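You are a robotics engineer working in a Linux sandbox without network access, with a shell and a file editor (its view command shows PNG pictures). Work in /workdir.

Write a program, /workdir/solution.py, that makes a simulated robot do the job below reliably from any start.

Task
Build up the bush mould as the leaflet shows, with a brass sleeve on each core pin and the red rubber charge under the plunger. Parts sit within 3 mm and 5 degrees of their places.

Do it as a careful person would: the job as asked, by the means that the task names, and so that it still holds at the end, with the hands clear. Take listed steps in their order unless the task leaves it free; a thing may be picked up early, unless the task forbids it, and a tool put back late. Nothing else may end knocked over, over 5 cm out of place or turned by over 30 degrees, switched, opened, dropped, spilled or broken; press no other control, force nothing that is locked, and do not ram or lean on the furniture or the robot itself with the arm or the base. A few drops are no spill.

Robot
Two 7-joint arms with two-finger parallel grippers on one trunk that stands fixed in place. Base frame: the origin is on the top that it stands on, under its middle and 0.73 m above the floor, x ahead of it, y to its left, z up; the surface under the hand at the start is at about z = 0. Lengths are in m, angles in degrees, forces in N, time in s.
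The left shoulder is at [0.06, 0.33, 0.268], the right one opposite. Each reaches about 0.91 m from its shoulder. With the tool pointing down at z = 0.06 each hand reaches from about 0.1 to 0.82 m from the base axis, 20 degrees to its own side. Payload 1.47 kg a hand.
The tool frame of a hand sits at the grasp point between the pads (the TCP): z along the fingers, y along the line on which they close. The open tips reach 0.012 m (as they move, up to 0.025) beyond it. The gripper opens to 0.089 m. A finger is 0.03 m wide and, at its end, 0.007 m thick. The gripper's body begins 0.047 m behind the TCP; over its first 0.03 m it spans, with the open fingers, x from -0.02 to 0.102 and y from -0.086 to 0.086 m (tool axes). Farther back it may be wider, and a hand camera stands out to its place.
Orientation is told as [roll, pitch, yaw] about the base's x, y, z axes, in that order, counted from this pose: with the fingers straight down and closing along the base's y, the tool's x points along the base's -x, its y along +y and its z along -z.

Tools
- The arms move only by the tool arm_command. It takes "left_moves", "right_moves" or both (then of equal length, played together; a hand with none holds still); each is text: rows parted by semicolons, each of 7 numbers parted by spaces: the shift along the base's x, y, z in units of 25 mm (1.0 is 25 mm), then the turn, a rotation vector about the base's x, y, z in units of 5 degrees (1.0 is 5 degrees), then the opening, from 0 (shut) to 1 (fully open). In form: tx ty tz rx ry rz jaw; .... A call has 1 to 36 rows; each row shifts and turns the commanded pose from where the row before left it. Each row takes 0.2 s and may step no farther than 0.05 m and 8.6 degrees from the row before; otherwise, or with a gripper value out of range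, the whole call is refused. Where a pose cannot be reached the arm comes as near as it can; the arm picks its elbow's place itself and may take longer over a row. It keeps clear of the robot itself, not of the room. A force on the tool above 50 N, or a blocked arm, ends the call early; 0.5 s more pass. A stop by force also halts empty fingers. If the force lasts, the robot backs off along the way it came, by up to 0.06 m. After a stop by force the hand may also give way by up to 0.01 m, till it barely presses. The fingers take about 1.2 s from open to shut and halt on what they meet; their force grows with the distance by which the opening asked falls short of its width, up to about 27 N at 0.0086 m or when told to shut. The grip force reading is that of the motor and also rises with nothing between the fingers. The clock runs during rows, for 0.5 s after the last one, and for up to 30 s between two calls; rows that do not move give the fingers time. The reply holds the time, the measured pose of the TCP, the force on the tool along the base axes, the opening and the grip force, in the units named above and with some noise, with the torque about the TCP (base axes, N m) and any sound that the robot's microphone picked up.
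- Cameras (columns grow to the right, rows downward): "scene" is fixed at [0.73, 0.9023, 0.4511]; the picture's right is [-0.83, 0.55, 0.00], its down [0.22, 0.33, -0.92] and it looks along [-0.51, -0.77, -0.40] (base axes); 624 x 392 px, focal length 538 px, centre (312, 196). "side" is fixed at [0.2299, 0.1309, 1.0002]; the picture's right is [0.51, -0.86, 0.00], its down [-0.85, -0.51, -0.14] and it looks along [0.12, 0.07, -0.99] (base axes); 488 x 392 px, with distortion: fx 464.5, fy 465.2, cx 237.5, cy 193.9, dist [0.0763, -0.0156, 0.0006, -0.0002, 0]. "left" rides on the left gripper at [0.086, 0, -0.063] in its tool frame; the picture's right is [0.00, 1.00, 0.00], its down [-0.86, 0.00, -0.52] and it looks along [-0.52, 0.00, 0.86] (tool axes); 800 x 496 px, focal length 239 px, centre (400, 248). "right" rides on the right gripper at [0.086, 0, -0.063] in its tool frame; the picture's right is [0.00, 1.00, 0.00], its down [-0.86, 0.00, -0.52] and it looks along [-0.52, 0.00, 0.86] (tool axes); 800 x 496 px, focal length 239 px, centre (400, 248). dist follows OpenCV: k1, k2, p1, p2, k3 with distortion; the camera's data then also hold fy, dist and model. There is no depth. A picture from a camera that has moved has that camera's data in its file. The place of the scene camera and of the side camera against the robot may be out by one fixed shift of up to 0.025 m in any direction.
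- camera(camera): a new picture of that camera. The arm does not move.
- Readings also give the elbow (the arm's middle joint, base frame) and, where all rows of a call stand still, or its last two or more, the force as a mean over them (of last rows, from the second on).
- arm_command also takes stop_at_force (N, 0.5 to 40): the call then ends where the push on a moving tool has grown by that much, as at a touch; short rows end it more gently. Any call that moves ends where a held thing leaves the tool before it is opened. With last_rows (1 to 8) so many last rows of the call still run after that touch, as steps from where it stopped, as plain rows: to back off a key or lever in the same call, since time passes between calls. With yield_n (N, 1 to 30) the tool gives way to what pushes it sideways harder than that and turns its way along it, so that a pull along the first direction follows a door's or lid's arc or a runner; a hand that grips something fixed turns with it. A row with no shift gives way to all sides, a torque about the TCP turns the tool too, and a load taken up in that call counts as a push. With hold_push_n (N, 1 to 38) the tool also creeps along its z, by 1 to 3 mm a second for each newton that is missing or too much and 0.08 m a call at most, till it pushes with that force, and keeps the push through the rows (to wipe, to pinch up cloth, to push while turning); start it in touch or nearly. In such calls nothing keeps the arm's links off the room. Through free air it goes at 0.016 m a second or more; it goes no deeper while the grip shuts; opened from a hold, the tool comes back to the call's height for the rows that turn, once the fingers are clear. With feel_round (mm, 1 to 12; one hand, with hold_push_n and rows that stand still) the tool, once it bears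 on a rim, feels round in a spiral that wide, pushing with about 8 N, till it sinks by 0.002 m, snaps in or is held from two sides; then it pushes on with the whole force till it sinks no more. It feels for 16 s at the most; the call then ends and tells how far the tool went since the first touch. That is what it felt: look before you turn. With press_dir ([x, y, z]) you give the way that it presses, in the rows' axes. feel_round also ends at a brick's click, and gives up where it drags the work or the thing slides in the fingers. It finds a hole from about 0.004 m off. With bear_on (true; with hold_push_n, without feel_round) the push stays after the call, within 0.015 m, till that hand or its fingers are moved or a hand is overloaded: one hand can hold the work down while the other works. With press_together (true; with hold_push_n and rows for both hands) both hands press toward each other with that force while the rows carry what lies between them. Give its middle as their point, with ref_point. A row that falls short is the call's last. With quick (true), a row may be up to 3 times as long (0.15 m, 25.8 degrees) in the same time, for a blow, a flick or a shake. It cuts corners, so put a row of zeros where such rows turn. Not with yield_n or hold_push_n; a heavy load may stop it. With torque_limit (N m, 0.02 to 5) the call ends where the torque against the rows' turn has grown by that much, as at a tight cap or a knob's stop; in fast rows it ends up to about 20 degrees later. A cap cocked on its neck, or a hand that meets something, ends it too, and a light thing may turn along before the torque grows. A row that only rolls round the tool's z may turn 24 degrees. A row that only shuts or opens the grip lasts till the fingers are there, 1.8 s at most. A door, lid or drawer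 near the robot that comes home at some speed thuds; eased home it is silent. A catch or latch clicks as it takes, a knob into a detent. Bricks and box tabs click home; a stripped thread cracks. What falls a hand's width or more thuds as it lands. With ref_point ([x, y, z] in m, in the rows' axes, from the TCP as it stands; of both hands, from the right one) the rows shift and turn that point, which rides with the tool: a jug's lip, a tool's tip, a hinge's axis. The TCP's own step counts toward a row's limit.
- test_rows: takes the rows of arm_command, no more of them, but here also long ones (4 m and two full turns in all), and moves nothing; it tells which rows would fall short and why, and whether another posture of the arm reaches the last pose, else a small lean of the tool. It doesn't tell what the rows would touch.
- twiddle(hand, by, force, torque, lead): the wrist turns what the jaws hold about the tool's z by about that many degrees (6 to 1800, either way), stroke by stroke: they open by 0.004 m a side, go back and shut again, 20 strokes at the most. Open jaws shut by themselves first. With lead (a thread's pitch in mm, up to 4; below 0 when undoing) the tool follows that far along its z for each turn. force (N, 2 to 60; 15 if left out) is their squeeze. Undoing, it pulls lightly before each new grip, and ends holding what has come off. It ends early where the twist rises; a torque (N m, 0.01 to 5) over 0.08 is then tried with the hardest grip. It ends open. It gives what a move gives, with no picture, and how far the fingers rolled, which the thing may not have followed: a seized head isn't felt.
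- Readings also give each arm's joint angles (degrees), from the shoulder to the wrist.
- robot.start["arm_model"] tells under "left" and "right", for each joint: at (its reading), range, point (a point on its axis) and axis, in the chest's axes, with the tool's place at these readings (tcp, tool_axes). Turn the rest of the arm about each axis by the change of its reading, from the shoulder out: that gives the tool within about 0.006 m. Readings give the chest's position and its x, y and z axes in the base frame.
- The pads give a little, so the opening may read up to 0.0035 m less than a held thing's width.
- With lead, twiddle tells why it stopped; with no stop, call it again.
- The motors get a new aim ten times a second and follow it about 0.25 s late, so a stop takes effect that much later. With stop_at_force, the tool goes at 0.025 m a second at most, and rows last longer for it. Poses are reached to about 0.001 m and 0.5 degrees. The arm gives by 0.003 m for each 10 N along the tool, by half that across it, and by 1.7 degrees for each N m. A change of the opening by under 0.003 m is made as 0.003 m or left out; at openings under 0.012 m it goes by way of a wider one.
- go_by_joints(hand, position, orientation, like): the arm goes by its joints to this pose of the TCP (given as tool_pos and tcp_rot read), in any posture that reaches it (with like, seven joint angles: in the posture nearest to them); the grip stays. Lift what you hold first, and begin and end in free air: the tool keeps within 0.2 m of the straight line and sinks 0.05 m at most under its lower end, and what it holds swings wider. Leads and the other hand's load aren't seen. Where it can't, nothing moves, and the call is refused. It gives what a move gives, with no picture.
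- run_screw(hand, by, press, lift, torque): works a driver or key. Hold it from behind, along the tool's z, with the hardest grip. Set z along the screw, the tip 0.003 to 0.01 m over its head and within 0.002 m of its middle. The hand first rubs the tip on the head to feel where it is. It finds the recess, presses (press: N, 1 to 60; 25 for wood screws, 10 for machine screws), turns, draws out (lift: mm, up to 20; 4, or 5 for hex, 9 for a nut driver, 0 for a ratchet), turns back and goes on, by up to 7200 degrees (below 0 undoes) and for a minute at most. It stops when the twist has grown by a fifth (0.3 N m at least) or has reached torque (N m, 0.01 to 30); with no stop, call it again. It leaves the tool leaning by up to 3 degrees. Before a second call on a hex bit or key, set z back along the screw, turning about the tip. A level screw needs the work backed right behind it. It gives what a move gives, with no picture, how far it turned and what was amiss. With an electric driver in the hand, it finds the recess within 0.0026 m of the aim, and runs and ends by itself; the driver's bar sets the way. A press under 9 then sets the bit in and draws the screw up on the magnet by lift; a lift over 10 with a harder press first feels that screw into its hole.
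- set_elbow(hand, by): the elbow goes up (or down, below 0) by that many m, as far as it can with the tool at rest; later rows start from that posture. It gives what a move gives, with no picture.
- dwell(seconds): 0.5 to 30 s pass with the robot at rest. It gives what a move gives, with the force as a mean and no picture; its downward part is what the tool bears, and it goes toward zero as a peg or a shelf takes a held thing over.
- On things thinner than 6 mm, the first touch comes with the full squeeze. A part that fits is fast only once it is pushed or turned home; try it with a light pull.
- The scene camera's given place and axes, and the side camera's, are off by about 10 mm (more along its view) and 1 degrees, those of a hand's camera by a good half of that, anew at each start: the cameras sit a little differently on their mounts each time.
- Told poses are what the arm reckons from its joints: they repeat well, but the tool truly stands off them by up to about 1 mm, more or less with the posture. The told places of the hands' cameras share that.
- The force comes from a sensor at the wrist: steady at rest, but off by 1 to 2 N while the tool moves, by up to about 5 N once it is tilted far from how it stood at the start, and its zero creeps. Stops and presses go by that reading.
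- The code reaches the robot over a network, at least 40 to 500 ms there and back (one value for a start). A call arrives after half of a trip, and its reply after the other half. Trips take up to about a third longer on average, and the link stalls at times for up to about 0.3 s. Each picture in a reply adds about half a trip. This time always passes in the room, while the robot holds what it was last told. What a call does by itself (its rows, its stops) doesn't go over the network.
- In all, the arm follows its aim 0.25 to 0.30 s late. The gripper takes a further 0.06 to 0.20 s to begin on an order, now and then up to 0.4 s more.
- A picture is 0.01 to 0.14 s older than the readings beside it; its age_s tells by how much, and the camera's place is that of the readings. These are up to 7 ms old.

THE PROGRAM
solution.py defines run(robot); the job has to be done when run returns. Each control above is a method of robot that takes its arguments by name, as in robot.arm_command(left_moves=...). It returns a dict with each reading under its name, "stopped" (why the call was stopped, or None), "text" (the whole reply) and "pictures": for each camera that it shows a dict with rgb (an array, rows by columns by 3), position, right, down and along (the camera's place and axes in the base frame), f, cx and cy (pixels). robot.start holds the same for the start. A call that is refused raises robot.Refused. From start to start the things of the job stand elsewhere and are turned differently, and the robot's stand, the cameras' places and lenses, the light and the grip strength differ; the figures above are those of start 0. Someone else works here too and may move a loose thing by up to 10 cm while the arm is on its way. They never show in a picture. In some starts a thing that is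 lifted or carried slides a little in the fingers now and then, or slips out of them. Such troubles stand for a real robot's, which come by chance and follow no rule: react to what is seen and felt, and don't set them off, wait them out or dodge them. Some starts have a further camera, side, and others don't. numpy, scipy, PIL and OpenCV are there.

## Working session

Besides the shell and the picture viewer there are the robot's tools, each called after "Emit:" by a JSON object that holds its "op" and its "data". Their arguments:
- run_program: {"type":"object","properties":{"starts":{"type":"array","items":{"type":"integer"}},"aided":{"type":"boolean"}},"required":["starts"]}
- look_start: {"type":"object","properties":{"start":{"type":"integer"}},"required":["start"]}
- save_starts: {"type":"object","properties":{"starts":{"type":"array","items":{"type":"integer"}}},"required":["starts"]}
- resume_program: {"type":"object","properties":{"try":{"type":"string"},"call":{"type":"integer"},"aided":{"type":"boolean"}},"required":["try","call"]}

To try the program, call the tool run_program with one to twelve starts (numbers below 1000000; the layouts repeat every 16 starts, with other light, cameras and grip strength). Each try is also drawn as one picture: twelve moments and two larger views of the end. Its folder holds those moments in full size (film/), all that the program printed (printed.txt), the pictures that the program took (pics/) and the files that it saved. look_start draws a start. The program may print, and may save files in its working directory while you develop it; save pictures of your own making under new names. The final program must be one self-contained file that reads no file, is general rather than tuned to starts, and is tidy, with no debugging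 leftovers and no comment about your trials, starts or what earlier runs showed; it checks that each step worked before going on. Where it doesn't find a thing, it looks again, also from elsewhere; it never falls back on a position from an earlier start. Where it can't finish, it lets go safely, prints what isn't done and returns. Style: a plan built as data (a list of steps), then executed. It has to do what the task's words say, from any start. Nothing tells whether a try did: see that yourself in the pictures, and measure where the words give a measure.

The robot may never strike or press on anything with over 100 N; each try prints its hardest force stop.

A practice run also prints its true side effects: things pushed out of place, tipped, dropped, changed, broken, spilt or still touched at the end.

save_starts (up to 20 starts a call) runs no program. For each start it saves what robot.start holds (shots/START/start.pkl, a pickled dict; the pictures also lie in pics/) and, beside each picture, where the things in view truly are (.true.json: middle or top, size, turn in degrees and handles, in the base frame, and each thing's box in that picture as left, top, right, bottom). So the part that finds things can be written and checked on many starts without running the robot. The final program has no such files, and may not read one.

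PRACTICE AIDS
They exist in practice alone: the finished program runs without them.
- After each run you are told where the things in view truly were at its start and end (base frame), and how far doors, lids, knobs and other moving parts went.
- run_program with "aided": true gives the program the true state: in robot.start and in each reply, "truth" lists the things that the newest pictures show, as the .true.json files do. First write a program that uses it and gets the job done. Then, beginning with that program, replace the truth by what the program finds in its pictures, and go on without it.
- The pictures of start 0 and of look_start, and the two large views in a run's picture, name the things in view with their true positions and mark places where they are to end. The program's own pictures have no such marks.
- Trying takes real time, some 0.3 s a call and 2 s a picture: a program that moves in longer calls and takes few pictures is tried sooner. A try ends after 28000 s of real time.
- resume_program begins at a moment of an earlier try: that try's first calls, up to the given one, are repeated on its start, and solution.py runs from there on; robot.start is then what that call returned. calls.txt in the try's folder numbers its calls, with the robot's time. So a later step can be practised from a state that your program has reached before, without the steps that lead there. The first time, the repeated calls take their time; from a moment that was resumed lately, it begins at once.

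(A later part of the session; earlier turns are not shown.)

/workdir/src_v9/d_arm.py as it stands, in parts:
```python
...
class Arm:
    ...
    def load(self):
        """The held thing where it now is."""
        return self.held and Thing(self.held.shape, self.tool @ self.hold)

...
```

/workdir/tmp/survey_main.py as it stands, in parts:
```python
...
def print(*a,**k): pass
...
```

```bash
cd /workdir; cat src/a_geometry.py src/g_plan.py
```

```text
"""Builds up the bush mould as its leaflet shows.

The hand cameras find the parts by their known outlines. Each part is looked at from close by, gripped,
measured again in the fingers, set in its place by feel and checked there before the next one is taken.
"""
import itertools
from dataclasses import dataclass, field, replace

import cv2
import numpy as np
from scipy.spatial.transform import Rotation

# ---------------------------------------------------------------------------------------------------
# Poses: 4 x 4 matrices, lengths in metres, angles in degrees
# ---------------------------------------------------------------------------------------------------

MM = 0.001
DOWN = np.diag([-1.0, 1.0, -1.0, 1.0])


def pose(x=0.0, y=0.0, z=0.0, yaw=0.0, pitch=0.0, roll=0.0):
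    out = np.eye(4)
    out[:3, :3] = Rotation.from_euler("ZYX", [yaw, pitch, roll], degrees=True).as_matrix()
    out[:3, 3] = x, y, z
    return out


def twist(step):
    """The pose made of a shift and a rotation vector in radians."""
    out = np.eye(4)
    out[:3, :3] = Rotation.from_rotvec(step[3:]).as_matrix()
    out[:3, 3] = step[:3]
    return out


def inverse(frame):
    return np.linalg.inv(frame)


def apply(frame, points):
    return np.asarray(points) @ frame[:3, :3].T + frame[:3, 3]


def shifted(frame, x=0.0, y=0.0, z=0.0):
    out = frame.copy()
    out[:3, 3] += x, y, z
    return out


def bearing_of(direction):
    return np.degrees(np.arctan2(direction[1], direction[0]))


def heading(frame):
    return bearing_of(frame[:, 0])


def tilt(frame):
    return np.degrees(np.arccos(np.clip(frame[2, 2], -1, 1)))


def angle_between(a, b):
    return np.degrees(Rotation.from_matrix(a[:3, :3].T @ b[:3, :3]).magnitude())


def distance(a, b):
    return float(np.linalg.norm(a[:3, 3] - b[:3, 3]))


def wrap(angle, period=360.0):
    return (angle + period / 2) % period - period / 2


def unit(vectors):
    return vectors / (np.linalg.norm(vectors, axis=-1, keepdims=True) + 1e-12)


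def spaced(start, end, step):
    """Points along a segment, about a step apart, ends included."""
    count = max(2, int(np.linalg.norm(np.subtract(end, start)) / step) + 2)
    return np.linspace(start, end, count)


def corners(low, high):
    return np.array(list(itertools.product(*zip(low, high))))


def circle(x, y, z, radius, count):
    angles = np.arange(count) * 2 * np.pi / count
    return np.c_[x + radius * np.cos(angles), y + radius * np.sin(angles), np.full(count, z)]


class Setback(Exception):
    """Something didn't go as planned; the step may be tried again."""


# ---------------------------------------------------------------------------------------------------
# Planning: room for the hand, grips and routes
# ---------------------------------------------------------------------------------------------------

TRAVEL_HEIGHT = 0.098  # what hangs lowest from a hand passes over every pin at this height
UPRIGHT_RISE = 0.032   # so far up a hand always goes straight, to get off pins and out of holes
PAD_DEPTH = 0.008      # from the finger tips to the middle of what they hold
GRAZING = 0.0012       # how close the tips come to the face that a rod lies on


def balls(points, radius):
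    return np.c_[points, np.full(len(points), radius)]


def trunk_balls(arms):
    """The arms' columns and the mast between them."""
    mast = [balls(spaced((0, 0, 0), (0, 0, 0.06), 0.01), 0.049),
            balls(spaced((-0.09, 0, 0.098), (0.058, 0, 0.098), 0.01), 0.032),
            balls(spaced((0, 0, 0.11), (-0.2, 0, 0.76), 0.02), 0.035)]
    return np.vstack(mast + [balls(spaced((*arm.shoulder[:2], 0), arm.shoulder, 0.015), 0.068) for arm in arms])


class Room:
    """What one arm has to keep clear of while the other one is parked."""

    def __init__(self, arm, arms, things):
        self.arm = arm
        bulky = [trunk_balls(arms)]
        for other in arms:
            if other is not arm:
                there = distance(other.tool, other.parked) < 0.02
                centres, radii = other.links(other.angles if there else other.postures(other.parked)[0])
                bulky += [np.c_[centres[0], radii + 0.02], balls([other.shoulder], 0.14),
                          balls(apply(other.parked, [(0, 0, -0.02), (0.03, 0, -0.1)]), 0.11)]
        bulky += [balls(thing.skin(), 0.008) for thing in things if thing.shape is LEAFLET]
        self.bulky = np.vstack(bulky)
        self.all = np.vstack(bulky + [balls(thing.skin(), 0) for thing in things if thing.shape is not LEAFLET])

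    def around(self, frame, boxes):
        """The least gap between some boxes in a frame and anything in the room, up to 3 cm."""
        low, high = np.array(boxes).transpose(1, 0, 2)
        local = (self.all[:, :3] - frame[:3, 3]) @ frame[:3, :3]
        reach = self.all[:, 3:] + 0.03
        near = ((local > low.min(0) - reach) & (local < high.max(0) + reach)).all(1)
        outside = np.maximum(np.maximum(low[:, None] - local[near], local[near] - high[:, None]), 0)
        return (np.linalg.norm(outside, axis=2) - self.all[near, 3]).min(initial=0.03)

    def hand_gap(self, tool, opening):
        over_bench = apply(tool, HAND_CORNERS)[:, 2].min()
        return min(over_bench, self.around(tool, finger_boxes(opening) + HAND_BOXES))

    def load_gap(self, shape, frame):
        return self.around(frame, [((-shape.length / 2, -shape.width / 2, 0),
                                    (shape.length / 2, shape.width / 2, shape.height))])

    def arm_gap(self, angles):
        """The least gap around the wrist and forearm of a posture."""
        centres, radii = self.arm.links(angles)
        beyond = np.linalg.norm(centres[0] - self.arm.shoulder, axis=1) > 0.22
        apart = np.linalg.norm(centres[0][beyond, None] - self.bulky[:, :3], axis=2)
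        return min((apart - radii[beyond, None] - self.bulky[:, 3]).min(), (centres[0, :, 2] - radii).min())

    def gap(self, tools, opening):
        """The least gap around the arm and its load over some tool poses; negative if one is out of reach."""
        postures, reached = self.arm.postures(tools)
        if not reached.all():
            return -1.0
        gaps = [min(self.hand_gap(tool, opening), self.arm_gap(angles)) for tool, angles in zip(tools, postures)]
        if self.arm.held:
            gaps += [self.load_gap(self.arm.held.shape, tool @ self.arm.hold) for tool in tools]
        return min(gaps)

    def way_up(self, tool, opening, height, upright=UPRIGHT_RISE):
        """Poses that lead up by a height, and the hand's least gap; where it is tight they back out along the tool."""
        rises, ways = np.linspace(0, height, int(height / 0.015) + 2)[1:], []
        for drift in (np.zeros(2), tool[:2, 2] / min(tool[2, 2], -0.7)):
            way = [shifted(tool, *drift * max(rise - upright, 0), rise) for rise in rises]
            ways.append((way, min(self.hand_gap(stop, opening) for stop in way)))
            if ways[-1][1] > min(0.005, self.hand_gap(tool, opening) - MM):
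                break
        return max(ways, key=lambda way: way[1])

    def route(self, goal, opening):
        """A free path from the tool's pose to a goal, swinging about the shoulder; None if there is none."""
        arm = self.arm
        start, end = arm.to_polar(arm.tool), arm.to_polar(goal)
        needed = min(0.012, self.gap([goal], opening) - MM, max(self.gap([arm.tool], opening), 0) - MM)
        if needed < -MM:
            return None
        for rise, (inner, outer) in itertools.product((0, 0.05, 0.12, 0.2, 0.28), ((0, 1), (0.3, 0.55), (0.3, 0.36))):
            stops = [start, start.copy(), end.copy(), end]
            for stop in stops[1:3]:
                stop[1] = np.clip(stop[1], inner, outer)
                stop[2] = max(stop[2], min(start[2], end[2]) + rise)
            path = []
            for a, b in zip(stops, stops[1:]):
                change = np.abs(b - a)
                count = max(np.hypot(np.radians(change[0]) * max(a[1], b[1]), np.hypot(*change[1:3])) / 0.03,
                            (abs((b - a)[0] + (b - a)[3]) + change[4:].sum()) / 7.5)
                path += [arm.from_polar(*stop) for stop in np.linspace(a, b, int(np.ceil(count)) + 1)[1:]]
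            path = path or [goal]
            if self.gap(path[:-1] or path, opening) >= needed:
                return path
        return None


def pad_frame(shape):
    """The middle of the pads in the tool frame, when they hold a shape."""
    return pose(z=tip_reach(shape.width) - PAD_DEPTH)


def pads_over_tips(slant):
    """How high the middle of the pads is over their lowest corner when the tool slants."""
    return PAD_DEPTH * np.cos(np.radians(slant)) + 0.015 * abs(np.sin(np.radians(slant)))


def lowest_tip(tool, opening):
    return apply(tool, np.vstack([corners(*box) for box in finger_boxes(opening)[::4]]))[:, 2].min()


def raised(tool, height):
    """The tool moved straight up or down till its open finger tips are at a height."""
    return shifted(tool, z=height - lowest_tip(tool, 0.02))


def turns_of(shape):
    """The turns about the upright that leave a thing looking the same."""
    return [pose(yaw=yaw) for yaw in (range(0, 360, 15) if shape.radius else (0, 180))]


@dataclass
class Grip:
    pads: np.ndarray         # the middle of the pads in the thing's frame, with the tool's axes
    span: float              # how wide the thing is between the fingers
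    margin: float            # the room on each side of it as they come down
    cost: float
    skew: float = 0.0        # a sideways lean at the pick only, for the farthest reach
    arm: Arm = None
    turn: np.ndarray = None  # which way round the thing is taken

    @property
    def opening(self):
        return min(self.span + 2 * self.margin, FULL_OPENING)

    def pick_tool(self, thing):
        return thing.pose @ self.turn @ self.pads @ pose(roll=self.skew) @ inverse(pad_frame(thing.shape))

    def hold(self, thing, tool):
        """The thing's pose in the tool frame once the fingers have shut at a pose and drawn it between them."""
        off = inverse(thing.pose @ self.turn @ self.pads) @ tool @ pad_frame(thing.shape)
        pitch = np.degrees(np.arctan2(off[0, 2], off[2, 2]))
        return pad_frame(thing.shape) @ inverse(self.pads @ pose(off[0, 3], 0, off[2, 3], pitch=pitch))


def bearing_offset(shape, tips, lean):
    """How far aside of their middle leaning pads bear on a flat part."""
    pad = apply(pose(z=tips + pads_over_tips(lean), pitch=lean), np.mgrid[-15:16, 0:1, -8:30].reshape(3, -1).T * MM)
    return 0.0 if shape.radius else pad[pad[:, 2] < shape.height, 0].mean()


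def upright_grips(shape, tip_heights, centred=False, skews=(0,)):
    """Grips from above on a standing part, with the pads bearing on its middle or beside it."""
    offsets = (0,) if shape.radius or centred else (0, -0.012, 0.012, -0.024, 0.024)
    grips = []
    for (rank, tips), lean in itertools.product(enumerate(tip_heights), (0, 7, -7, 14, -14, 21, -21, 28, -28)):
        pads = pose(-bearing_offset(shape, tips, lean), 0, tips + pads_over_tips(lean), pitch=lean) @ DOWN
        for offset, margin, skew in itertools.product(offsets, (0.007, 0.0035), skews):
            cost = 0.8 * rank + (lean / 16) ** 2 + (offset / 0.014) ** 2 + 0.6 * (margin < 0.005) + (skew / 9) ** 2
            if not (skew and (offset or rank or margin < 0.005)):
                grips.append(Grip(shifted(pads, offset), shape.width, margin, cost, skew))
    return grips


def lying_grips(shape):
    """Slanting grips by the pads' corners, which let a lying rod be stood up."""
    grips = []
    for margin, side, lean, along in itertools.product((0.013, 0.008, 0.004), (1, -1), (30, 38, 45, 52, 60),
                                                       (0, 0.012, -0.012)):
        over = GRAZING + pads_over_tips(90 - lean) - shape.radius
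        tips = max(shape.height / 2 - 0.016, 0.002) + along
        pads = pose(side * over, 0, tips + pads_over_tips(lean), pitch=side * lean) @ DOWN
        hand = apply(pads @ inverse(pad_frame(shape)), HAND_CORNERS)
        if 0.002 <= tips <= max(shape.height - 0.024, 0.002) and hand[:, 2].min() > 0.007:
            cost = 100 * (0.013 - margin) + ((lean - 38) / 15) ** 2 + 50 * abs(along)
            grips.append(Grip(pads, shape.width, margin, cost))
    return grips


def scooping_grips(shape):
    """Grips from above at any angle to a lying rod, which only get it out of a corner."""
    grips = []
    for margin, angle, lean, aside in itertools.product((0.008, 0.003), range(0, 180, 15), (0, 15, -15, 30, -30),
                                                        (0, 0.007, -0.007, 0.014, -0.014)):
        across, along = np.abs([np.cos(np.radians(angle)), np.sin(np.radians(angle))])
        if abs(aside + 0.015 * np.sign(lean)) < 0.016:
            pads = pose(shape.radius - GRAZING - pads_over_tips(lean), 0, shape.height / 2, pitch=90)
            span = across * shape.width + along * shape.height
            cost = 100 * (0.008 - margin + abs(aside)) + along + 2 * across * along + (lean / 20) ** 2
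            grips.append(Grip(pads @ pose(yaw=angle) @ pose(aside, pitch=lean), span, margin, cost))
    return grips


def best_pose(room, tools, width, opening, clear_height, bound, upright=np.inf):
    """Of some tool poses, the one that is best reached from above and has most room: (cost, index)."""
    above = [shifted(tool, z=clear_height) for tool in tools]
    postures, reached = room.arm.postures(tools + above)
    elbow, wrist = postures[:len(tools), 3], postures[:len(tools), 6]
    strain = 0.4 * (wrist / 180) ** 2 + 0.5 * ramp(elbow, 55, 36) + 0.5 * ramp(elbow, 172, 179)
    for tried in room.arm.tried:
        strain += [float(distance(tool, tried) < 0.015 and angle_between(tool, tried) < 20) for tool in tools]
    best = bound, None
    for index in sorted(np.flatnonzero(reached.reshape(2, -1).all(0)), key=lambda index: strain[index]):
        tool = tools[index]
        if strain[index] >= best[0]:
            break
        gap = min(room.hand_gap(tool, opening), room.hand_gap(tool, width) + MM)
        if gap > MM and lowest_tip(tool, width) > 0:
            gap = min(gap, room.arm_gap(postures[index]), room.arm_gap(postures[len(tools) + index]),
                      room.way_up(tool, opening, clear_height, upright)[1])
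            cost = strain[index] + 4 * ramp(gap, 0.008, 0) ** 2
            if gap > MM and cost < best[0]:
                best = cost, index
    return best


def best_place(room, shape, tool, target, floor, bound=20.0):
    """Which way round a thing, held by a tool pose in its frame, is best set at a target: (cost, turn)."""
    turns, clear_height = turns_of(shape), max(TRAVEL_HEIGHT - target[2, 3], 0.04)
    places = [target @ turn @ tool for turn in turns]
    places = [shifted(place, z=max(0, floor + 0.005 - lowest_tip(place, shape.width))) for place in places]
    cost, index = best_pose(room, places, shape.width, shape.width + 0.008, clear_height, bound)
    return cost, None if index is None else turns[index]


def plan_grip(rooms, thing, grips, target=None, floor=0.0):
    """The easiest of some grips that takes a thing and, if there is a target, sets it there above a floor."""
    shape, turns, best = thing.shape, turns_of(thing.shape), None
    clear_height = max(TRAVEL_HEIGHT - thing.bottom, 0.04)
    if not thing.upright:
        turns = [end @ pose(yaw=yaw) for end in (pose(), pose(z=shape.height, roll=180)) for yaw in (0, 180)]
    options = [(arm_cost + grip.cost, room, grip) for room, arm_cost in rooms for grip in grips]
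    for cost, room, grip in sorted(options, key=lambda option: option[0]):
        bound = (best.cost if best else 20.0) - cost
        if bound <= 0:
            break
        picks = [replace(grip, turn=turn).pick_tool(thing) for turn in turns]
        pick_cost, pick = best_pose(room, picks, shape.width, grip.opening, clear_height, bound, UPRIGHT_RISE)
        place_cost, turn = 0.0, pose()
        if pick is not None and target is not None:
            tool = grip.pads @ inverse(pad_frame(shape))
            place_cost, turn = best_place(room, shape, tool, target, floor, bound - pick_cost)
        if pick is not None and turn is not None:
            best = replace(grip, cost=cost + pick_cost + place_cost, arm=room.arm, turn=turns[pick])
    return best


def plan_slide(rooms, thing, target, floor=0.0):
    """An arm and its tool's path that slide a flat part to a target, with the shut finger tips on its top."""
    shape, lies = thing.shape, pose(*thing.pose[:3, 3], heading(thing.pose))
    way, sunk = inverse(lies) @ target, max(floor + 0.003 - thing.top, 0)
    stops = [lies @ pose(*share * way[:2, 3], 0, share * wrap(heading(way), 180))
             for share in np.linspace(0, 1, 5 + 4 * int(distance(lies, target) / 0.016))]
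    leads = (0,) if sunk else (0.32, 0.43) if shape.holes else (0, 0.32, 0.43)  # in lengths from its middle
    for lead, lean, (room, _), yaw in itertools.product(leads, (0, 14, -14, 28, -28, 42, -42), rooms,
                                                        range(0, 360, 180 if sunk else 30)):
        tips = pose(np.copysign(lead * shape.length, way[0, 3]), 0, shape.height, yaw, lean) @ DOWN
        path = [stop @ tips @ pose(0.015 * np.sign(lean), 0, -tip_reach(0)) for stop in stops]
        if (room.gap([shifted(tool, z=sunk) for tool in path[::4]], 0) > 0.002
                and room.route(raised(path[0], TRAVEL_HEIGHT), 0)):
            return room.arm, path
    return None
```

```bash
cd /workdir; ls runs | tail -8; ls runs/042* | head; cd runs/042*; wc -l calls.txt printed.txt log.txt; cat printed.txt | head -40; grep -n "close\|seek" log.txt | head -60 | cut -c1-260
```

```text
039_start2011
039_start2012
039_start2013
039_start2014
039_start2015
040_start2015
041_start2015
042_start2015
calls.txt
film
film.png
log.txt
pics
printed.txt
solution.py
views.pkl
  2091 calls.txt
    26 printed.txt
  2518 log.txt
  4635 total
slide cavity plate (773.0 -38.0 0.0 | 180.0 0.0 0.0) to (729.7 -13.0 0.0 | 180.0 0.0 0.0)
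  tool left (689.8 -16.5 52.2 | 179.8 15.1 1.2)
  now (730.6 -13.2 0.0 | -1.1 0.0 0.0)
slide plunger (733.0 75.0 0.0 | 157.0 0.0 0.0) to (885.0 200.0 0.0 | 157.0 0.0 0.0)
  tool left (880.4 199.1 53.6 | -172.7 42.6 0.3)
  now (883.3 200.8 -0.0 | 164.2 0.0 0.0)
slide transfer pot (735.0 -102.0 0.0 | -1.0 0.0 0.0) to (790.0 -115.0 0.0 | -1.0 0.0 0.0)
  tool right (846.2 -112.2 52.5 | 179.1 28.8 -0.4)
  now (788.7 -114.2 0.0 | 178.0 0.0 0.0)
--- plan
slide transfer pot (788.7 -114.2 0.0 | 178.0 0.0 0.0) to (702.1 -64.2 0.0 | 178.0 0.0 0.0)
  tool right (654.9 -62.3 48.5 | 177.9 1.3 -0.3)
  now (704.0 -63.9 -0.0 | 178.1 0.0 0.0)
plunger: the part has slipped out of the fingers
plunger: the plunger can't be found
plunger: the plunger can't be found
plunger: the plunger can't be found
plunger: the plunger can't be found
plunger: the plunger can't be found
plunger: the plunger can't be found
plunger: the plunger can't be found
plunger: the plunger can't be found
plunger: the plunger can't be found
plunger: the plunger can't be found
plunger: the plunger can't be found
left: ['plunger']
36:seek cavity plate [730, -13, 13]u 0.67*0.78 [696, -13, 13]u 0.37*0.65 [764, -14, 13]u 0.33*0.66
49:close cavity plate [731, -13, 13]u 0.68*0.81 [764, -14, 13]u 0.35*0.67 [540, 153, 41]uS 0.11*0.60
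70:seek plunger [883, 201, 13]u 0.71*0.64 [548, -4, 32]u 0.39*0.51 [868, 205, 13]u 0.38*0.51
79:close plunger [883, 201, 13]u 0.62*0.77 [542, 150, 88]u 0.18*0.60 [897, 197, 14]u 0.18*0.62
113:seek transfer pot [789, -114, 12]u 0.86*0.88 [769, -113, 12]u 0.30*0.57 [809, -115, 12]u 0.30*0.52
122:close transfer pot [789, -114, 12]u 0.85*0.87 [769, -113, 12]u 0.30*0.58 [797, -132, 27]l 0.29*0.34
180:seek transfer pot [704, -64, 12]u 0.89*0.87 [681, -63, 12]u 0.31*0.58 [544, 154, 66]u 0.28*0.60
194:close transfer pot [704, -64, 12]u 0.87*0.88 [680, -63, 12]u 0.30*0.59 [543, 151, 66]uS 0.24*0.60
303:seek plunger [746, 5, 13]u 0.40*0.55 [541, 150, 84]uS 0.34*0.60 [744, 24, 14]u 0.38*0.51
312:close plunger [543, 150, 84]uS 0.42*0.60 [747, 19, 14]u 0.37*0.61 [758, 8, 14]u 0.18*0.54
323:close plunger [542, 152, 84]uS 0.40*0.60 [744, 24, 13]u 0.36*0.59 [744, 2, 14]u 0.39*0.54
343:seek plunger [735, 17, 14]u 0.52*0.48 [755, 15, 14]u 0.41*0.51 [454, -200, 14]u 0.36*0.46
356:close plunger [743, 23, 14]u 0.37*0.60 [542, 151, 84]uS 0.37*0.60 [745, 16, 18]l 0.40*0.33
365:close plunger [543, 151, 84]uS 0.43*0.60 [749, 19, 14]u 0.36*0.58 [736, 5, 18]l 0.31*0.29
375:close plunger [451, -210, 14]u 0.30*0.40 [484, -201, 13]u 0.22*0.39 [481, -177, 18]l 0.29*0.24
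393:seek plunger [465, -182, 14]u 0.42*0.53 [469, -203, 14]u 0.43*0.50 [691, -195, 14]u 0.40*0.45
405:close plunger [544, 151, 84]uS 0.34*0.60 [496, -188, 14]u 0.32*0.45 [451, -209, 14]u 0.31*0.46
416:close plunger [451, -210, 13]u 0.34*0.44 [499, -180, 14]u 0.32*0.44 [498, -183, 18]l 0.24*0.28
426:close plunger [665, -203, 13]u 0.31*0.45 [668, -220, 14]u 0.28*0.48 [716, -183, 18]l 0.20*0.30
446:seek plunger [544, 152, 88]u 0.42*0.60 [600, -724, 18]l 0.42*0.48 [768, -196, 18]l 0.38*0.43
456:close plunger [540, 152, 81]u 0.16*0.60 [541, 151, 96]l 0.24*0.37 [557, 157, 96]l 0.19*0.33
469:close plunger [586, -731, 18]l 0.47*0.43 [575, -732, 18]l 0.46*0.43 [609, -730, 14]u 0.24*0.52
475:close plunger [764, -189, 18]l 0.47*0.52 [764, -216, 14]u 0.47*0.47 [742, -211, 14]u 0.37*0.48
489:seek plunger [749, 8, 14]u 0.42*0.56 [543, 150, 84]uS 0.34*0.60 [737, 12, 14]u 0.38*0.48
498:close plunger [740, 18, 13]u 0.40*0.57 [543, 154, 84]uS 0.28*0.60 [746, 15, 18]l 0.40*0.30
509:close plunger [744, 22, 13]u 0.41*0.56 [542, 154, 84]uS 0.30*0.60 [745, 15, 18]l 0.43*0.31
519:close plunger [503, -1, 32]u 0.23*0.53 [544, 149, 84]uS 0.20*0.60 [475, 4, 32]u 0.20*0.53
540:seek plunger [734, 15, 14]u 0.54*0.48 [755, 14, 14]u 0.42*0.52 [773, -192, 18]l 0.40*0.44
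553:close plunger [743, 22, 13]u 0.41*0.60 [542, 151, 84]uS 0.34*0.60 [746, 15, 18]l 0.40*0.33
564:close plunger [543, 151, 84]uS 0.41*0.60 [749, 20, 14]u 0.34*0.58 [736, 5, 18]l 0.30*0.30
574:close plunger [757, -191, 18]l 0.34*0.51 [770, -204, 18]l 0.31*0.40 [781, -167, 14]u 0.23*0.49
596:seek plunger [465, -182, 14]u 0.40*0.53 [572, -235, 18]l 0.45*0.42 [473, -222, 13]u 0.35*0.50
606:close plunger [544, 151, 84]uS 0.32*0.60 [451, -209, 14]u 0.31*0.45 [488, -188, 13]u 0.31*0.44
617:close plunger [543, 153, 88]u 0.28*0.60 [556, -258, 14]u 0.28*0.46 [542, -207, 18]l 0.33*0.38
630:close plunger [452, -211, 14]u 0.28*0.44 [495, -227, 14]u 0.25*0.45 [459, -203, 18]l 0.24*0.25
650:seek plunger [544, 152, 88]u 0.42*0.60 [795, -190, 18]l 0.41*0.41 [763, -186, 18]l 0.34*0.45
658:close plunger [540, 153, 82]u 0.18*0.60 [543, 145, 96]l 0.23*0.37 [565, 156, 96]l 0.23*0.34
667:close plunger [769, -195, 18]l 0.45*0.48 [778, -196, 18]l 0.46*0.40 [809, -173, 13]u 0.20*0.46
676:close plunger [753, -192, 18]l 0.44*0.52 [768, -196, 18]l 0.45*0.42 [719, -205, 14]u 0.30*0.42
688:seek plunger [749, 8, 14]u 0.45*0.57 [543, 151, 84]uS 0.34*0.60 [501, -8, 32]u 0.39*0.44
699:close plunger [740, 18, 14]u 0.41*0.57 [543, 155, 84]uS 0.33*0.60 [746, 16, 18]l 0.38*0.30
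709:close plunger [503, 1, 32]u 0.25*0.55 [541, 151, 88]u 0.19*0.60 [475, 5, 32]u 0.20*0.53
717:close plunger [544, 150, 84]uS 0.21*0.60 [503, -1, 32]u 0.23*0.53 [475, 4, 32]u 0.20*0.52
742:seek plunger [735, 15, 13]u 0.53*0.48 [755, 14, 14]u 0.41*0.52 [772, -191, 18]l 0.41*0.45
753:close plunger [743, 22, 14]u 0.41*0.60 [542, 151, 84]uS 0.35*0.60 [744, 2, 14]u 0.38*0.54
764:close plunger [543, 151, 84]uS 0.42*0.60 [743, 2, 14]u 0.41*0.53 [744, 24, 14]u 0.33*0.58
774:close plunger [756, -191, 18]l 0.34*0.52 [772, -194, 18]l 0.32*0.40 [541, 152, 88]u 0.18*0.60
794:seek plunger [465, -181, 14]u 0.42*0.52 [469, -203, 14]u 0.44*0.50 [573, -230, 18]l 0.45*0.43
806:close plunger [542, 152, 84]uS 0.33*0.60 [496, -189, 13]u 0.31*0.45 [451, -212, 13]u 0.31*0.45
817:close plunger [452, -210, 13]u 0.36*0.44 [499, -181, 14]u 0.33*0.44 [499, -182, 18]l 0.23*0.28
830:close plunger [557, -262, 13]u 0.29*0.43 [543, -262, 13]u 0.25*0.49 [543, 153, 88]u 0.20*0.60
852:seek plunger [541, 151, 84]uS 0.41*0.60 [796, -190, 18]l 0.43*0.41 [768, -190, 18]l 0.36*0.45
860:close plunger [543, 154, 82]u 0.19*0.60 [534, 149, 96]l 0.25*0.37 [562, 155, 96]l 0.22*0.33
871:close plunger [758, -192, 18]l 0.46*0.48 [776, -196, 18]l 0.48*0.41 [797, -165, 14]u 0.23*0.48
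878:close plunger [758, -192, 18]l 0.48*0.52 [732, -187, 18]l 0.36*0.45 [743, -212, 14]u 0.32*0.46
888:seek plunger [741, 16, 14]u 0.39*0.56 [543, 151, 84]uS 0.34*0.60 [502, -8, 32]u 0.39*0.44
899:close plunger [739, 18, 13]u 0.45*0.56 [542, 155, 85]u 0.28*0.60 [745, 15, 18]l 0.43*0.31
909:close plunger [503, 1, 32]u 0.24*0.55 [475, 5, 32]u 0.21*0.53 [542, 152, 84]uS 0.18*0.60
917:close plunger [505, -28, 32]u 0.35*0.52 [503, -1, 32]u 0.22*0.52 [543, 150, 84]uS 0.19*0.60
938:seek plunger [736, 17, 14]u 0.51*0.48 [755, 14, 14]u 0.42*0.51 [454, -201, 14]u 0.36*0.45
```

```bash
cd /workdir; cat src/d_arm.py; python - <<'E'
import json,glob
f=sorted(glob.glob('shots/15/pics/*scene*.true.json'))
print(f)
for t in json.load(open(f[0])) if f else []:
    print(t)
E
```

```text
# ---------------------------------------------------------------------------------------------------
# The arms
# ---------------------------------------------------------------------------------------------------

FULL_OPENING = 0.0887
ROW_SHIFT, ROW_TURN, ROWS_A_CALL = 0.025, 5.0, 36
JOINT_LOW = np.array([-165, -105, -165, 36, -120, 8, -166])
JOINT_HIGH = np.array([165, 105, 165, 179, 120, 165, 166])
FACING_IN = pose(yaw=180) @ DOWN
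PARKED = {"left": (65, 0.30, 0.40), "right": (-15, 0.26, 0.40)}  # bearing, radius and height about the shoulder


def tip_reach(opening):
    """How far the finger tips stand beyond the TCP; they swing on 55 mm links."""
    return -0.0297 + np.sqrt(0.055 ** 2 - (opening / 2 - 0.009) ** 2)


def finger_boxes(opening):
    """Both fingers with their links, as boxes (low, high) in the tool frame."""
    tip, inner = tip_reach(opening), opening / 2
    outer = min(inner + 0.05, 0.087)
    one = [((-0.015, inner, tip - 0.012), (0.015, inner + 0.007, tip)),
           ((-0.015, inner, tip - 0.046), (0.015, inner + 0.014, tip - 0.012)),
           ((-0.014, inner, tip - 0.056), (0.014, inner + 0.026, tip - 0.040)),
           ((-0.014, inner, -0.090), (0.014, outer, tip - 0.056))]
    return one + [((lo[0], -hi[1], lo[2]), (hi[0], -lo[1], hi[2])) for lo, hi in one]


PALM_BOX = ((-0.028, -0.054, -0.090), (0.028, 0.054, -0.045))
HAND_BOXES = [PALM_BOX,
              ((-0.039, -0.055, -0.175), (0.039, 0.055, -0.085)),
              ((-0.058, -0.019, -0.125), (-0.025, 0.019, -0.073)),
              ((0.035, -0.016, -0.125), (0.108, 0.016, -0.056))]
HAND_CORNERS = np.vstack([corners(*box) for box in HAND_BOXES])


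def camera_pose(picture):
    out = np.eye(4)
    out[:3, :3] = Rotation.from_matrix(np.c_[picture["right"], picture["down"], picture["along"]]).as_matrix()
    out[:3, 3] = picture["position"]
    return out


class Arm:
    """One arm: its kinematics, its newest readings and its moves."""

    def __init__(self, robot, name):
        self.robot, self.name = robot, name
        model, chest = robot.start["arm_model"][name], np.array(robot.start["chest position"])
        self.model_angles = np.array(model["at"])
        self.points = np.array(model["point"]) + chest
        self.axes = unit(np.array(model["axis"]))
        self.model_tool = np.eye(4)
        self.model_tool[:3, :3] = Rotation.from_matrix(np.array(model["tool_axes"]).T).as_matrix()
        self.model_tool[:3, 3] = np.array(model["tcp"]) + chest
        self.shoulder = self.points[0]
        self.side = np.sign(self.shoulder[1])
        self.parked = self.from_polar(*PARKED[name])
        self.jaw = 1.0
        self.read(robot.start)
        self.mount = inverse(self.tool) @ camera_pose(robot.start["pictures"][name])  # the camera in the tool frame
        self.calibrated = False
        self.fell_short = False
        self.tried = []        # tool poses that were aimed at in this step; a retry prefers others
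        self.held = None       # the thing in the fingers
        self.hold = None       # its pose in the tool frame, as last seen
        self.firm_hold = None  # and as it was gripped, or after it last slid

    @property
    def load(self):
        """The held thing where it now is."""
        return self.held and Thing(self.held.shape, self.tool @ self.hold)

    @property
    def grips(self):
        """Whether the held thing keeps the fingers apart."""
        return self.opening > self.held.shape.width - 0.0045

    @property
    def twisted(self):
        """Whether the arm has wound itself far out of its elbow-up posture."""
        return np.abs(self.angles - self.postures(self.tool)[0][0])[2::2].max() > 75

    def read(self, reply):
        roll, pitch, yaw = reply[self.name + "_tcp_rot"]
        self.tool = pose(*reply[self.name + "_tool_pos"], yaw, pitch, roll) @ DOWN
        self.angles = np.array(reply[self.name + "_joint angles"])
        self.force = np.array(reply[self.name + "_ft_force"])  #DEV
        self.opening = reply[self.name + "_gripper_width"]
        self.squeeze = reply[self.name + "_grasp_force"]  #DEV
        log_reply(self, reply)  #DEV
        return reply["stopped"]

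    def order(self, control, **arguments):
        """Calls one of the robot's controls; gives the reason if it was stopped or refused."""
        try:
            return self.read(control(**arguments))
        except self.robot.Refused as refusal:
            log("REFUSED", refusal)  #DEV
            return f"refused: {refusal}"

    def forward(self, angles):
        """Tool poses, joint points and joint axes for a batch of postures."""
        turns = np.radians(np.atleast_2d(angles) - self.model_angles)
        rotation, shift = np.tile(np.eye(3), (len(turns), 1, 1)), np.zeros((len(turns), 3))
        points, axes = [], []
        for point, axis, turn in zip(self.points, self.axes, turns.T):
            points.append(rotation @ point + shift)
            axes.append(rotation @ axis)
            rotation = rotation @ Rotation.from_rotvec(turn[:, None] * axis).as_matrix()
            shift = points[-1] - rotation @ point
        tools = np.tile(np.eye(4), (len(turns), 1, 1))
        tools[:, :3, :3] = rotation @ self.model_tool[:3, :3]
        tools[:, :3, 3] = rotation @ self.model_tool[:3, 3] + shift
        return tools, np.stack(points, 1), np.stack(axes, 1)

    def postures(self, tools):
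        """Elbow-up postures for a batch of tool poses, and which of them are within reach and limits."""
        tools = np.array(tools).reshape(-1, 4, 4)
        out = tools[:, :3, 3] - 0.25 * tools[:, :3, 2] - self.shoulder
        bearing = np.degrees(np.arctan2(out[:, 1], out[:, 0]))
        spin = wrap(np.degrees(np.arctan2(-tools[:, 0, 1], tools[:, 1, 1])) - bearing - 180)
        angles = np.tile([0.0, 0.0, 0.0, 130.0, 0.0, 55.0, 0.0], (len(tools), 1))
        angles[:, 0], angles[:, 6] = self.axes[0, 2] * bearing, -self.axes[0, 2] * spin
        moving = np.array([1, 1, 0, 1, 1, 1, 1])
        for _ in range(22):
            now, points, axes = self.forward(angles)
            turn = Rotation.from_matrix(tools[:, :3, :3] @ now[:, :3, :3].transpose(0, 2, 1)).as_rotvec()
            error = np.c_[tools[:, :3, 3] - now[:, :3, 3], 0.3 * turn]
            if np.abs(error).max() < 1e-4:
                break
            rates = np.concatenate([np.cross(axes, now[:, None, :3, 3] - points), 0.3 * axes], 2) * moving[:, None]
            damped = rates.transpose(0, 2, 1) @ rates + 5e-5 * np.eye(6)
            step = (rates @ np.linalg.solve(damped, error[..., None]))[..., 0]
            angles += np.degrees(step * np.minimum(1, 0.4 / (np.abs(step).max(1, keepdims=True) + 1e-9)))
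        angles[:, 6] = wrap(angles[:, 6])
        within = ((angles > JOINT_LOW) & (angles < JOINT_HIGH)).all(1)
        return angles, within & (np.linalg.norm(error, axis=1) < 0.5 * MM)

    def links(self, angles):
        """Balls (centres, radii) that cover the arm from its upper arm to its flange."""
        tools, points, _ = self.forward(angles)
        flange = tools[:, :3, 3] - 0.18 * tools[:, :3, 2]
        limbs = [(points[:, 1], points[:, 3], 0.075), (points[:, 3], points[:, 5], 0.068),
                 (points[:, 6] - 0.1 * tools[:, :3, 2], flange, 0.045)]
        shares = np.linspace(0, 1, 8)[1:]
        centres = [a + share * (b - a) for a, b, _ in limbs for share in shares]
        return np.stack(centres, 1), np.repeat([limb[2] for limb in limbs], len(shares))

    def to_polar(self, tool):
        """A tool pose as bearing, radius, height, spin, pitch and roll about the shoulder."""
        x, y = tool[:2, 3] - self.shoulder[:2]
        bearing = np.degrees(np.arctan2(y, x))
        local = (pose(yaw=-bearing) @ tool @ inverse(FACING_IN))[:3, :3]
        return np.r_[bearing, np.hypot(x, y), tool[2, 3], Rotation.from_matrix(local).as_euler("ZYX", degrees=True)]

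    def from_polar(self, bearing, radius, z, spin=0.0, pitch=0.0, roll=0.0):
        return pose(*self.shoulder[:2], yaw=bearing) @ pose(radius, 0, z, spin, pitch, roll) @ FACING_IN

    def rows(self, path):
        """The rows that lead from the present pose through the poses of a path."""
        rows, last = [], self.tool
        for tool in path:
            shift = (tool[:3, 3] - last[:3, 3]) / ROW_SHIFT
            turn = Rotation.from_matrix(tool[:3, :3] @ last[:3, :3].T).as_rotvec(degrees=True) / ROW_TURN
            count = int(max(np.linalg.norm(shift) / 1.9, np.linalg.norm(turn) / 1.65)) + 1
            rows += [" ".join(f"{value:.4f}" for value in [*shift / count, *turn / count, self.jaw])] * count
            last = tool
        return rows

    def follow(self, path, **options):
        """Moves through the poses of a path; gives the reason if it was stopped."""
        rows = self.rows(path + [path[-1]] * 2)
        for first in range(0, len(rows), ROWS_A_CALL):
            moves = {self.name + "_moves": ";".join(rows[first:first + ROWS_A_CALL])}
            stopped = self.order(self.robot.arm_command, **moves, **options)
            if stopped:
                return stopped
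        return None

    def straight(self, goal, step=0.02, **options):
        """Moves along a straight line, by about a step each row."""
        turn = Rotation.from_matrix(goal[:3, :3] @ self.tool[:3, :3].T).as_rotvec()
        shift = goal[:3, 3] - self.tool[:3, 3]
        count = int(max(np.linalg.norm(shift) / step, np.degrees(np.linalg.norm(turn)) / 5)) + 1
        path = []
        for share in np.arange(1, count + 1) / count:
            tool = twist(np.r_[0, 0, 0, share * turn]) @ self.tool
            tool[:3, 3] = self.tool[:3, 3] + share * shift
            path.append(tool)
        return self.follow(path, **options)

    def by_joints(self, goal):
        """Goes to a pose in the elbow-up posture, if the robot finds a way."""
        angles, _ = self.postures(goal)
        turn = Rotation.from_matrix((goal @ DOWN)[:3, :3]).as_euler("xyz", degrees=True)
        self.order(self.robot.go_by_joints, hand=self.name, position=goal[:3, 3].tolist(), orientation=turn.tolist(),
                   like=angles[0].tolist())

    def lift_elbow(self):
        """Brings the elbow back up if it has swung aside."""
        if abs(self.angles[2]) > 25:
            log("elbow")  #DEV
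            self.order(self.robot.set_elbow, hand=self.name, by=0.1)

    def unwind(self):
        """Takes the hand high and near the shoulder, and from there into the parked posture."""
        log("UNWIND", self.angles.round().tolist())  #DEV
        bearing, radius, _, *turn = self.to_polar(self.tool)
        if not (self.straight(shifted(self.tool, z=0.1))
                or self.straight(self.from_polar(bearing, min(radius, 0.35), 0.42, *turn))):
            self.by_joints(self.parked)

    def set_opening(self, opening):
        self.jaw = float(np.clip(opening / FULL_OPENING, 0, 1))
        self.follow([self.tool])

    def release(self):
        self.held = None
        self.set_opening(self.opening + 0.009)

    def look(self):
        return View(self.robot.camera(camera=self.name)["pictures"][self.name], self)


['shots/15/pics/000_scene.true.json']
time_s
things
```

```bash
cd /workdir; python - <<'E'
import json,glob
for s in range(16):
    seen={}
    for f in sorted(glob.glob(f'shots/{s}/pics/*.true.json')):
        th=json.load(open(f))['things']
        items = th.items() if isinstance(th,dict) else [(t.get('name'),t) for t in th]
        for n,t in items:
            if 'leaflet' in n: seen[n]={k:v for k,v in t.items() if k not in('box','name')}
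    print(s)
    for n,t in seen.items(): print('   ',n,t)
E
sed -n 425,490p runs/042*/log.txt | cut -c1-220
```

```text
0
    mould leaflet {'centre': [0.564, -0.027, 0.133], 'size': [0.42, 0.193, 0.265], 'yaw': -138.0, 'tilt': 0, 'foot_top_z': [0.0, 0.265]}
1
    mould leaflet {'centre': [0.547, 0.002, 0.133], 'size': [0.42, 0.193, 0.265], 'yaw': -144.0, 'tilt': 0, 'foot_top_z': [0.0, 0.265]}
2
    mould leaflet {'centre': [0.631, 0.035, 0.133], 'size': [0.42, 0.193, 0.265], 'yaw': -137.0, 'tilt': 0, 'foot_top_z': [0.0, 0.265]}
3
    mould leaflet {'centre': [0.59, -0.279, 0.133], 'size': [0.42, 0.193, 0.265], 'yaw': -179.0, 'tilt': 0, 'foot_top_z': [0.0, 0.265]}
4
    mould leaflet {'centre': [0.658, 0.063, 0.133], 'size': [0.42, 0.193, 0.265], 'yaw': -140.0, 'tilt': 0, 'foot_top_z': [0.0, 0.265]}
5
    mould leaflet {'centre': [0.574, -0.274, 0.133], 'size': [0.42, 0.193, 0.265], 'yaw': 177.0, 'tilt': 0, 'foot_top_z': [0.0, 0.265]}
6
    mould leaflet {'centre': [0.673, -0.219, 0.133], 'size': [0.42, 0.193, 0.265], 'yaw': -178.0, 'tilt': 0, 'foot_top_z': [0.0, 0.265]}
7
    mould leaflet {'centre': [0.64, -0.27, 0.133], 'size': [0.42, 0.193, 0.265], 'yaw': 178.0, 'tilt': 0, 'foot_top_z': [0.0, 0.265]}
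8
    mould leaflet {'centre': [0.674, 0.065, 0.133], 'size': [0.42, 0.193, 0.265], 'yaw': -134.0, 'tilt': 0, 'foot_top_z': [0.0, 0.265]}
9
    mould leaflet {'centre': [0.595, -0.017, 0.133], 'size': [0.42, 0.193, 0.265], 'yaw': -135.0, 'tilt': 0, 'foot_top_z': [0.0, 0.265]}
10
    mould leaflet {'centre': [0.583, 0.001, 0.133], 'size': [0.42, 0.193, 0.265], 'yaw': -139.0, 'tilt': 0, 'foot_top_z': [0.0, 0.265]}
11
    mould leaflet {'centre': [0.657, 0.055, 0.133], 'size': [0.42, 0.193, 0.265], 'yaw': -133.0, 'tilt': 0, 'foot_top_z': [0.0, 0.265]}
12
    mould leaflet {'centre': [0.609, 0.001, 0.133], 'size': [0.42, 0.193, 0.265], 'yaw': -136.0, 'tilt': 0, 'foot_top_z': [0.0, 0.265]}
13
    mould leaflet {'centre': [0.636, -0.238, 0.133], 'size': [0.42, 0.193, 0.265], 'yaw': -179.0, 'tilt': 0, 'foot_top_z': [0.0, 0.265]}
14
    mould leaflet {'centre': [0.563, -0.012, 0.133], 'size': [0.42, 0.193, 0.265], 'yaw': -133.0, 'tilt': 0, 'foot_top_z': [0.0, 0.265]}
15
    mould leaflet {'centre': [0.645, -0.255, 0.133], 'size': [0.42, 0.193, 0.265], 'yaw': 178.0, 'tilt': 0, 'foot_top_z': [0.0, 0.265]}
in socket plunger (-0.0 -0.0 0.0 | -0.0 0.0 0.0) 0.00 (-0.0 -0.0 3.5 | -0.0 -4.5 0.0) 0.00
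close plunger [665, -203, 13]u 0.31*0.45 [668, -220, 14]u 0.28*0.48 [716, -183, 18]l 0.20*0.30
    1509.4 l (378.1 581.8 334.3 | -118.5 0.2 4.2) F[-0.9, -1.0, 0.4] T[0.14, -0.14, 0.01] w19.9 g0 j[-19, 116, 25] 
    1512.8 l (187.3 601.1 398.8 | -114.8 0.1 0.5) F[-0.8, -1.0, 0.3] T[0.13, -0.14, -0.01] w19.9 g0 j[-23, 118, 17] 
    1516.8 r (209.7 -70.0 329.9 | -119.9 0.1 -0.1) F[-0.3, 0.0, -0.2] T[0.0, -0.05, -0.01] w30.0 g0 j[22, 131, -15] 
    view 107
    1519.4 r (342.8 -227.5 330.0 | -159.9 0.0 0.0) F[0.0, 0.2, -0.2] T[-0.02, 0.01, -0.01] w30.0 g0 j[8, 131, -5] 
    view 108
    1522.1 r (341.7 -432.7 330.1 | 159.9 -0.3 0.0) F[-0.2, -0.1, -0.4] T[0.02, -0.01, -0.01] w30.0 g0 j[-8, 131, 5] 
    view 109
    1524.8 r (209.8 -589.7 329.4 | 119.7 0.3 0.1) F[-0.1, 0.0, 0.0] T[0.01, -0.01, -0.01] w30.0 g0 j[-21, 131, 15] 
    view 110
    1529.1 r (272.1 -542.0 330.0 | -134.8 0.0 0.1) F[-0.3, 0.0, -0.5] T[0.0, -0.04, -0.01] w30.0 g0 j[-31, 130, -67] 
    view 111
elbow
    1530.8 r (272.7 -541.9 329.8 | -134.8 0.0 0.1) F[-0.2, -0.2, -0.2] T[0.03, -0.02, -0.01] w30.0 g0 j[-11, 131, -83] 
    1533.4 r (359.8 -329.8 330.1 | -89.9 -0.2 -0.3) F[0.1, -0.2, -0.5] T[0.03, 0.03, -0.01] w30.0 g0 j[6, 131, -94] 
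    view 112
    1536.3 r (272.3 -118.4 329.8 | -45.3 0.2 0.1) F[-0.1, -0.1, -0.2] T[0.02, -0.01, 0.0] w30.0 g0 j[22, 131, -105] 
    view 113
in socket plunger (-1.5 -0.1 -0.2 | -1.7 -0.4 -0.2) 0.34 (0.9 -0.7 3.6 | -1.0 3.9 -0.2) 0.42
seek plunger [544, 152, 88]u 0.42*0.60 [600, -724, 18]l 0.42*0.48 [768, -196, 18]l 0.38*0.43
    1570.3 r (572.4 94.7 179.4 | -134.7 -0.1 0.0) F[-0.1, 0.0, -0.2] T[0.01, -0.01, 0.0] w30.0 g0 j[28, 62, 4] 
    view 114
elbow
    1571.7 r (573.3 95.3 179.9 | -134.7 0.0 0.0) F[0.1, 0.2, -0.2] T[-0.02, 0.01, -0.01] w30.0 g0 j[19, 62, 1] 
    1575.8 r (545.4 180.3 171.3 | 134.5 -0.2 -15.0) F[0.4, -0.4, -0.3] T[0.06, 0.07, 0.01] w30.0 g0 j[3, 76, 93] 
    view 115
    1582.5 r (515.4 95.6 160.1 | -45.2 0.1 -0.0) F[-0.1, -0.2, -0.4] T[0.04, -0.01, 0.0] w30.0 g0 j[36, 81, -79] 
    view 116
in socket plunger (-1.5 1.7 -3.0 | -0.1 -0.1 0.8) 0.16 (0.9 -1.9 5.6 | 0.4 -4.7 0.3) 0.20
close plunger [540, 152, 81]u 0.16*0.60 [541, 151, 96]l 0.24*0.37 [557, 157, 96]l 0.19*0.33
elbow
    1590.5 r (515.3 96.0 160.3 | -45.2 0.2 0.0) F[-0.1, 0.0, -0.6] T[0.01, -0.01, 0.0] w30.0 g0 j[30, 82, -81] 
    1598.9 r (472.5 -694.9 360.4 | 144.3 -0.2 -0.3) F[0.0, -0.2, 0.1] T[0.03, 0.01, 0.0] w30.0 g0 j[-14, 74, -8] 
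    1601.4 r (548.4 -761.7 179.7 | 144.4 -0.2 -0.1) F[-0.1, 0.0, -0.1] T[-0.01, -0.01, -0.01] w30.0 g0 j[-12, 68, -10] 
    view 117
    1605.7 r (629.0 -720.6 170.9 | 53.6 0.1 -14.9) F[0.1, -0.1, -0.1] T[0.01, 0.02, 0.0] w30.0 g0 j[-27, 81, 80] 
    view 118
elbow
    1607.1 r (628.7 -720.6 170.4 | 53.7 0.1 -15.0) F[0.0, 0.1, 0.1] T[-0.01, 0.01, 0.0] w30.0 g0 j[-14, 82, 86] 
    1613.6 r (540.0 -704.4 160.1 | -126.3 -0.2 0.1) F[0.5, -0.1, 0.7] T[-0.01, 0.0, 0.0] w30.0 g0 j[20, 87, -85] 
    view 119
in socket plunger (0.1 -0.0 -0.0 | 0.0 0.0 0.0) 0.03 (0.0 0.0 3.5 | -0.0 -4.5 -0.0) 0.04
close plunger [586, -731, 18]l 0.47*0.43 [575, -732, 18]l 0.46*0.43 [609, -730, 14]u 0.24*0.52
    1628.2 r (750.1 -179.2 306.2 | 100.6 0.1 -15.0) F[-0.2, 0.0, 0.2] T[-0.01, -0.02, -0.02] w30.0 g0 j[25, 54, 99] 
    view 120
    1635.5 r (643.4 -240.0 274.1 | -79.3 0.0 14.9) F[0.0, 0.3, 0.0] T[-0.05, 0.01, -0.02] w30.0 g0 j[64, 100, -77] 
    view 121
in socket plunger (0.0 0.0 0.0 | 0.0 0.0 0.0) 0.00 (0.0 -0.0 3.5 | 0.0 -4.5 -0.0) 0.00
close plunger [764, -189, 18]l 0.47*0.52 [764, -216, 14]u 0.47*0.47 [742, -211, 14]u 0.37*0.48
SETBACK the plunger can't be found
elbow
    1641.4 r (643.4 -240.1 274.2 | -79.3 0.0 14.9) F[-0.2, 0.2, -0.1] T[-0.03, -0.02, -0.02] w30.0 g0 j[56, 100, -80] 
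    1645.1 r (678.3 13.5 168.3 | -146.1 14.9 0.1) F[-0.3, 0.1, -0.2] T[-0.01, -0.03, -0.01] w30.0 g0 j[33, 74, 8] 
    view 122
elbow
    1646.5 r (678.3 13.3 168.5 | -146.1 14.9 0.1) F[0.0, 0.2, -0.1] T[-0.02, 0.01, -0.01] w30.0 g0 j[25, 75, 5] 
    1651.4 r (669.9 103.2 171.2 | 123.8 0.0 -30.0) F[0.0, -0.1, 0.0] T[0.0, 0.0, -0.01] w30.0 g0 j[4, 82, 96] 
    view 123
    1659.6 r (524.0 -34.4 142.2 | -67.7 -0.1 12.2) F[-0.3, 0.1, -0.5] T[0.0, -0.04, -0.02] w30.0 g0 j[24, 118, -69] 
    1662.1 r (628.0 28.7 139.2 | -55.9 -0.1 15.1) F[-0.1, 0.0, -0.3] T[0.0, -0.01, -0.01] w30.0 g0 j[23, 90, -81] 
    view 124
in socket plunger (-0.3 -1.1 -0.4 | -0.2 -0.1 0.3) 0.34 (1.8 0.7 3.6 | 0.3 -4.1 -0.1) 0.27
seek plunger [749, 8, 14]u 0.42*0.56 [543, 150, 84]uS 0.34*0.60 [737, 12, 14]u 0.38*0.48
    1689.9 r (721.5 -72.9 170.3 | -153.9 15.0 0.0) F[-0.1, 0.2, -0.2] T[-0.03, -0.02, -0.02] w30.0 g0 j[4, 74, -4] 
```

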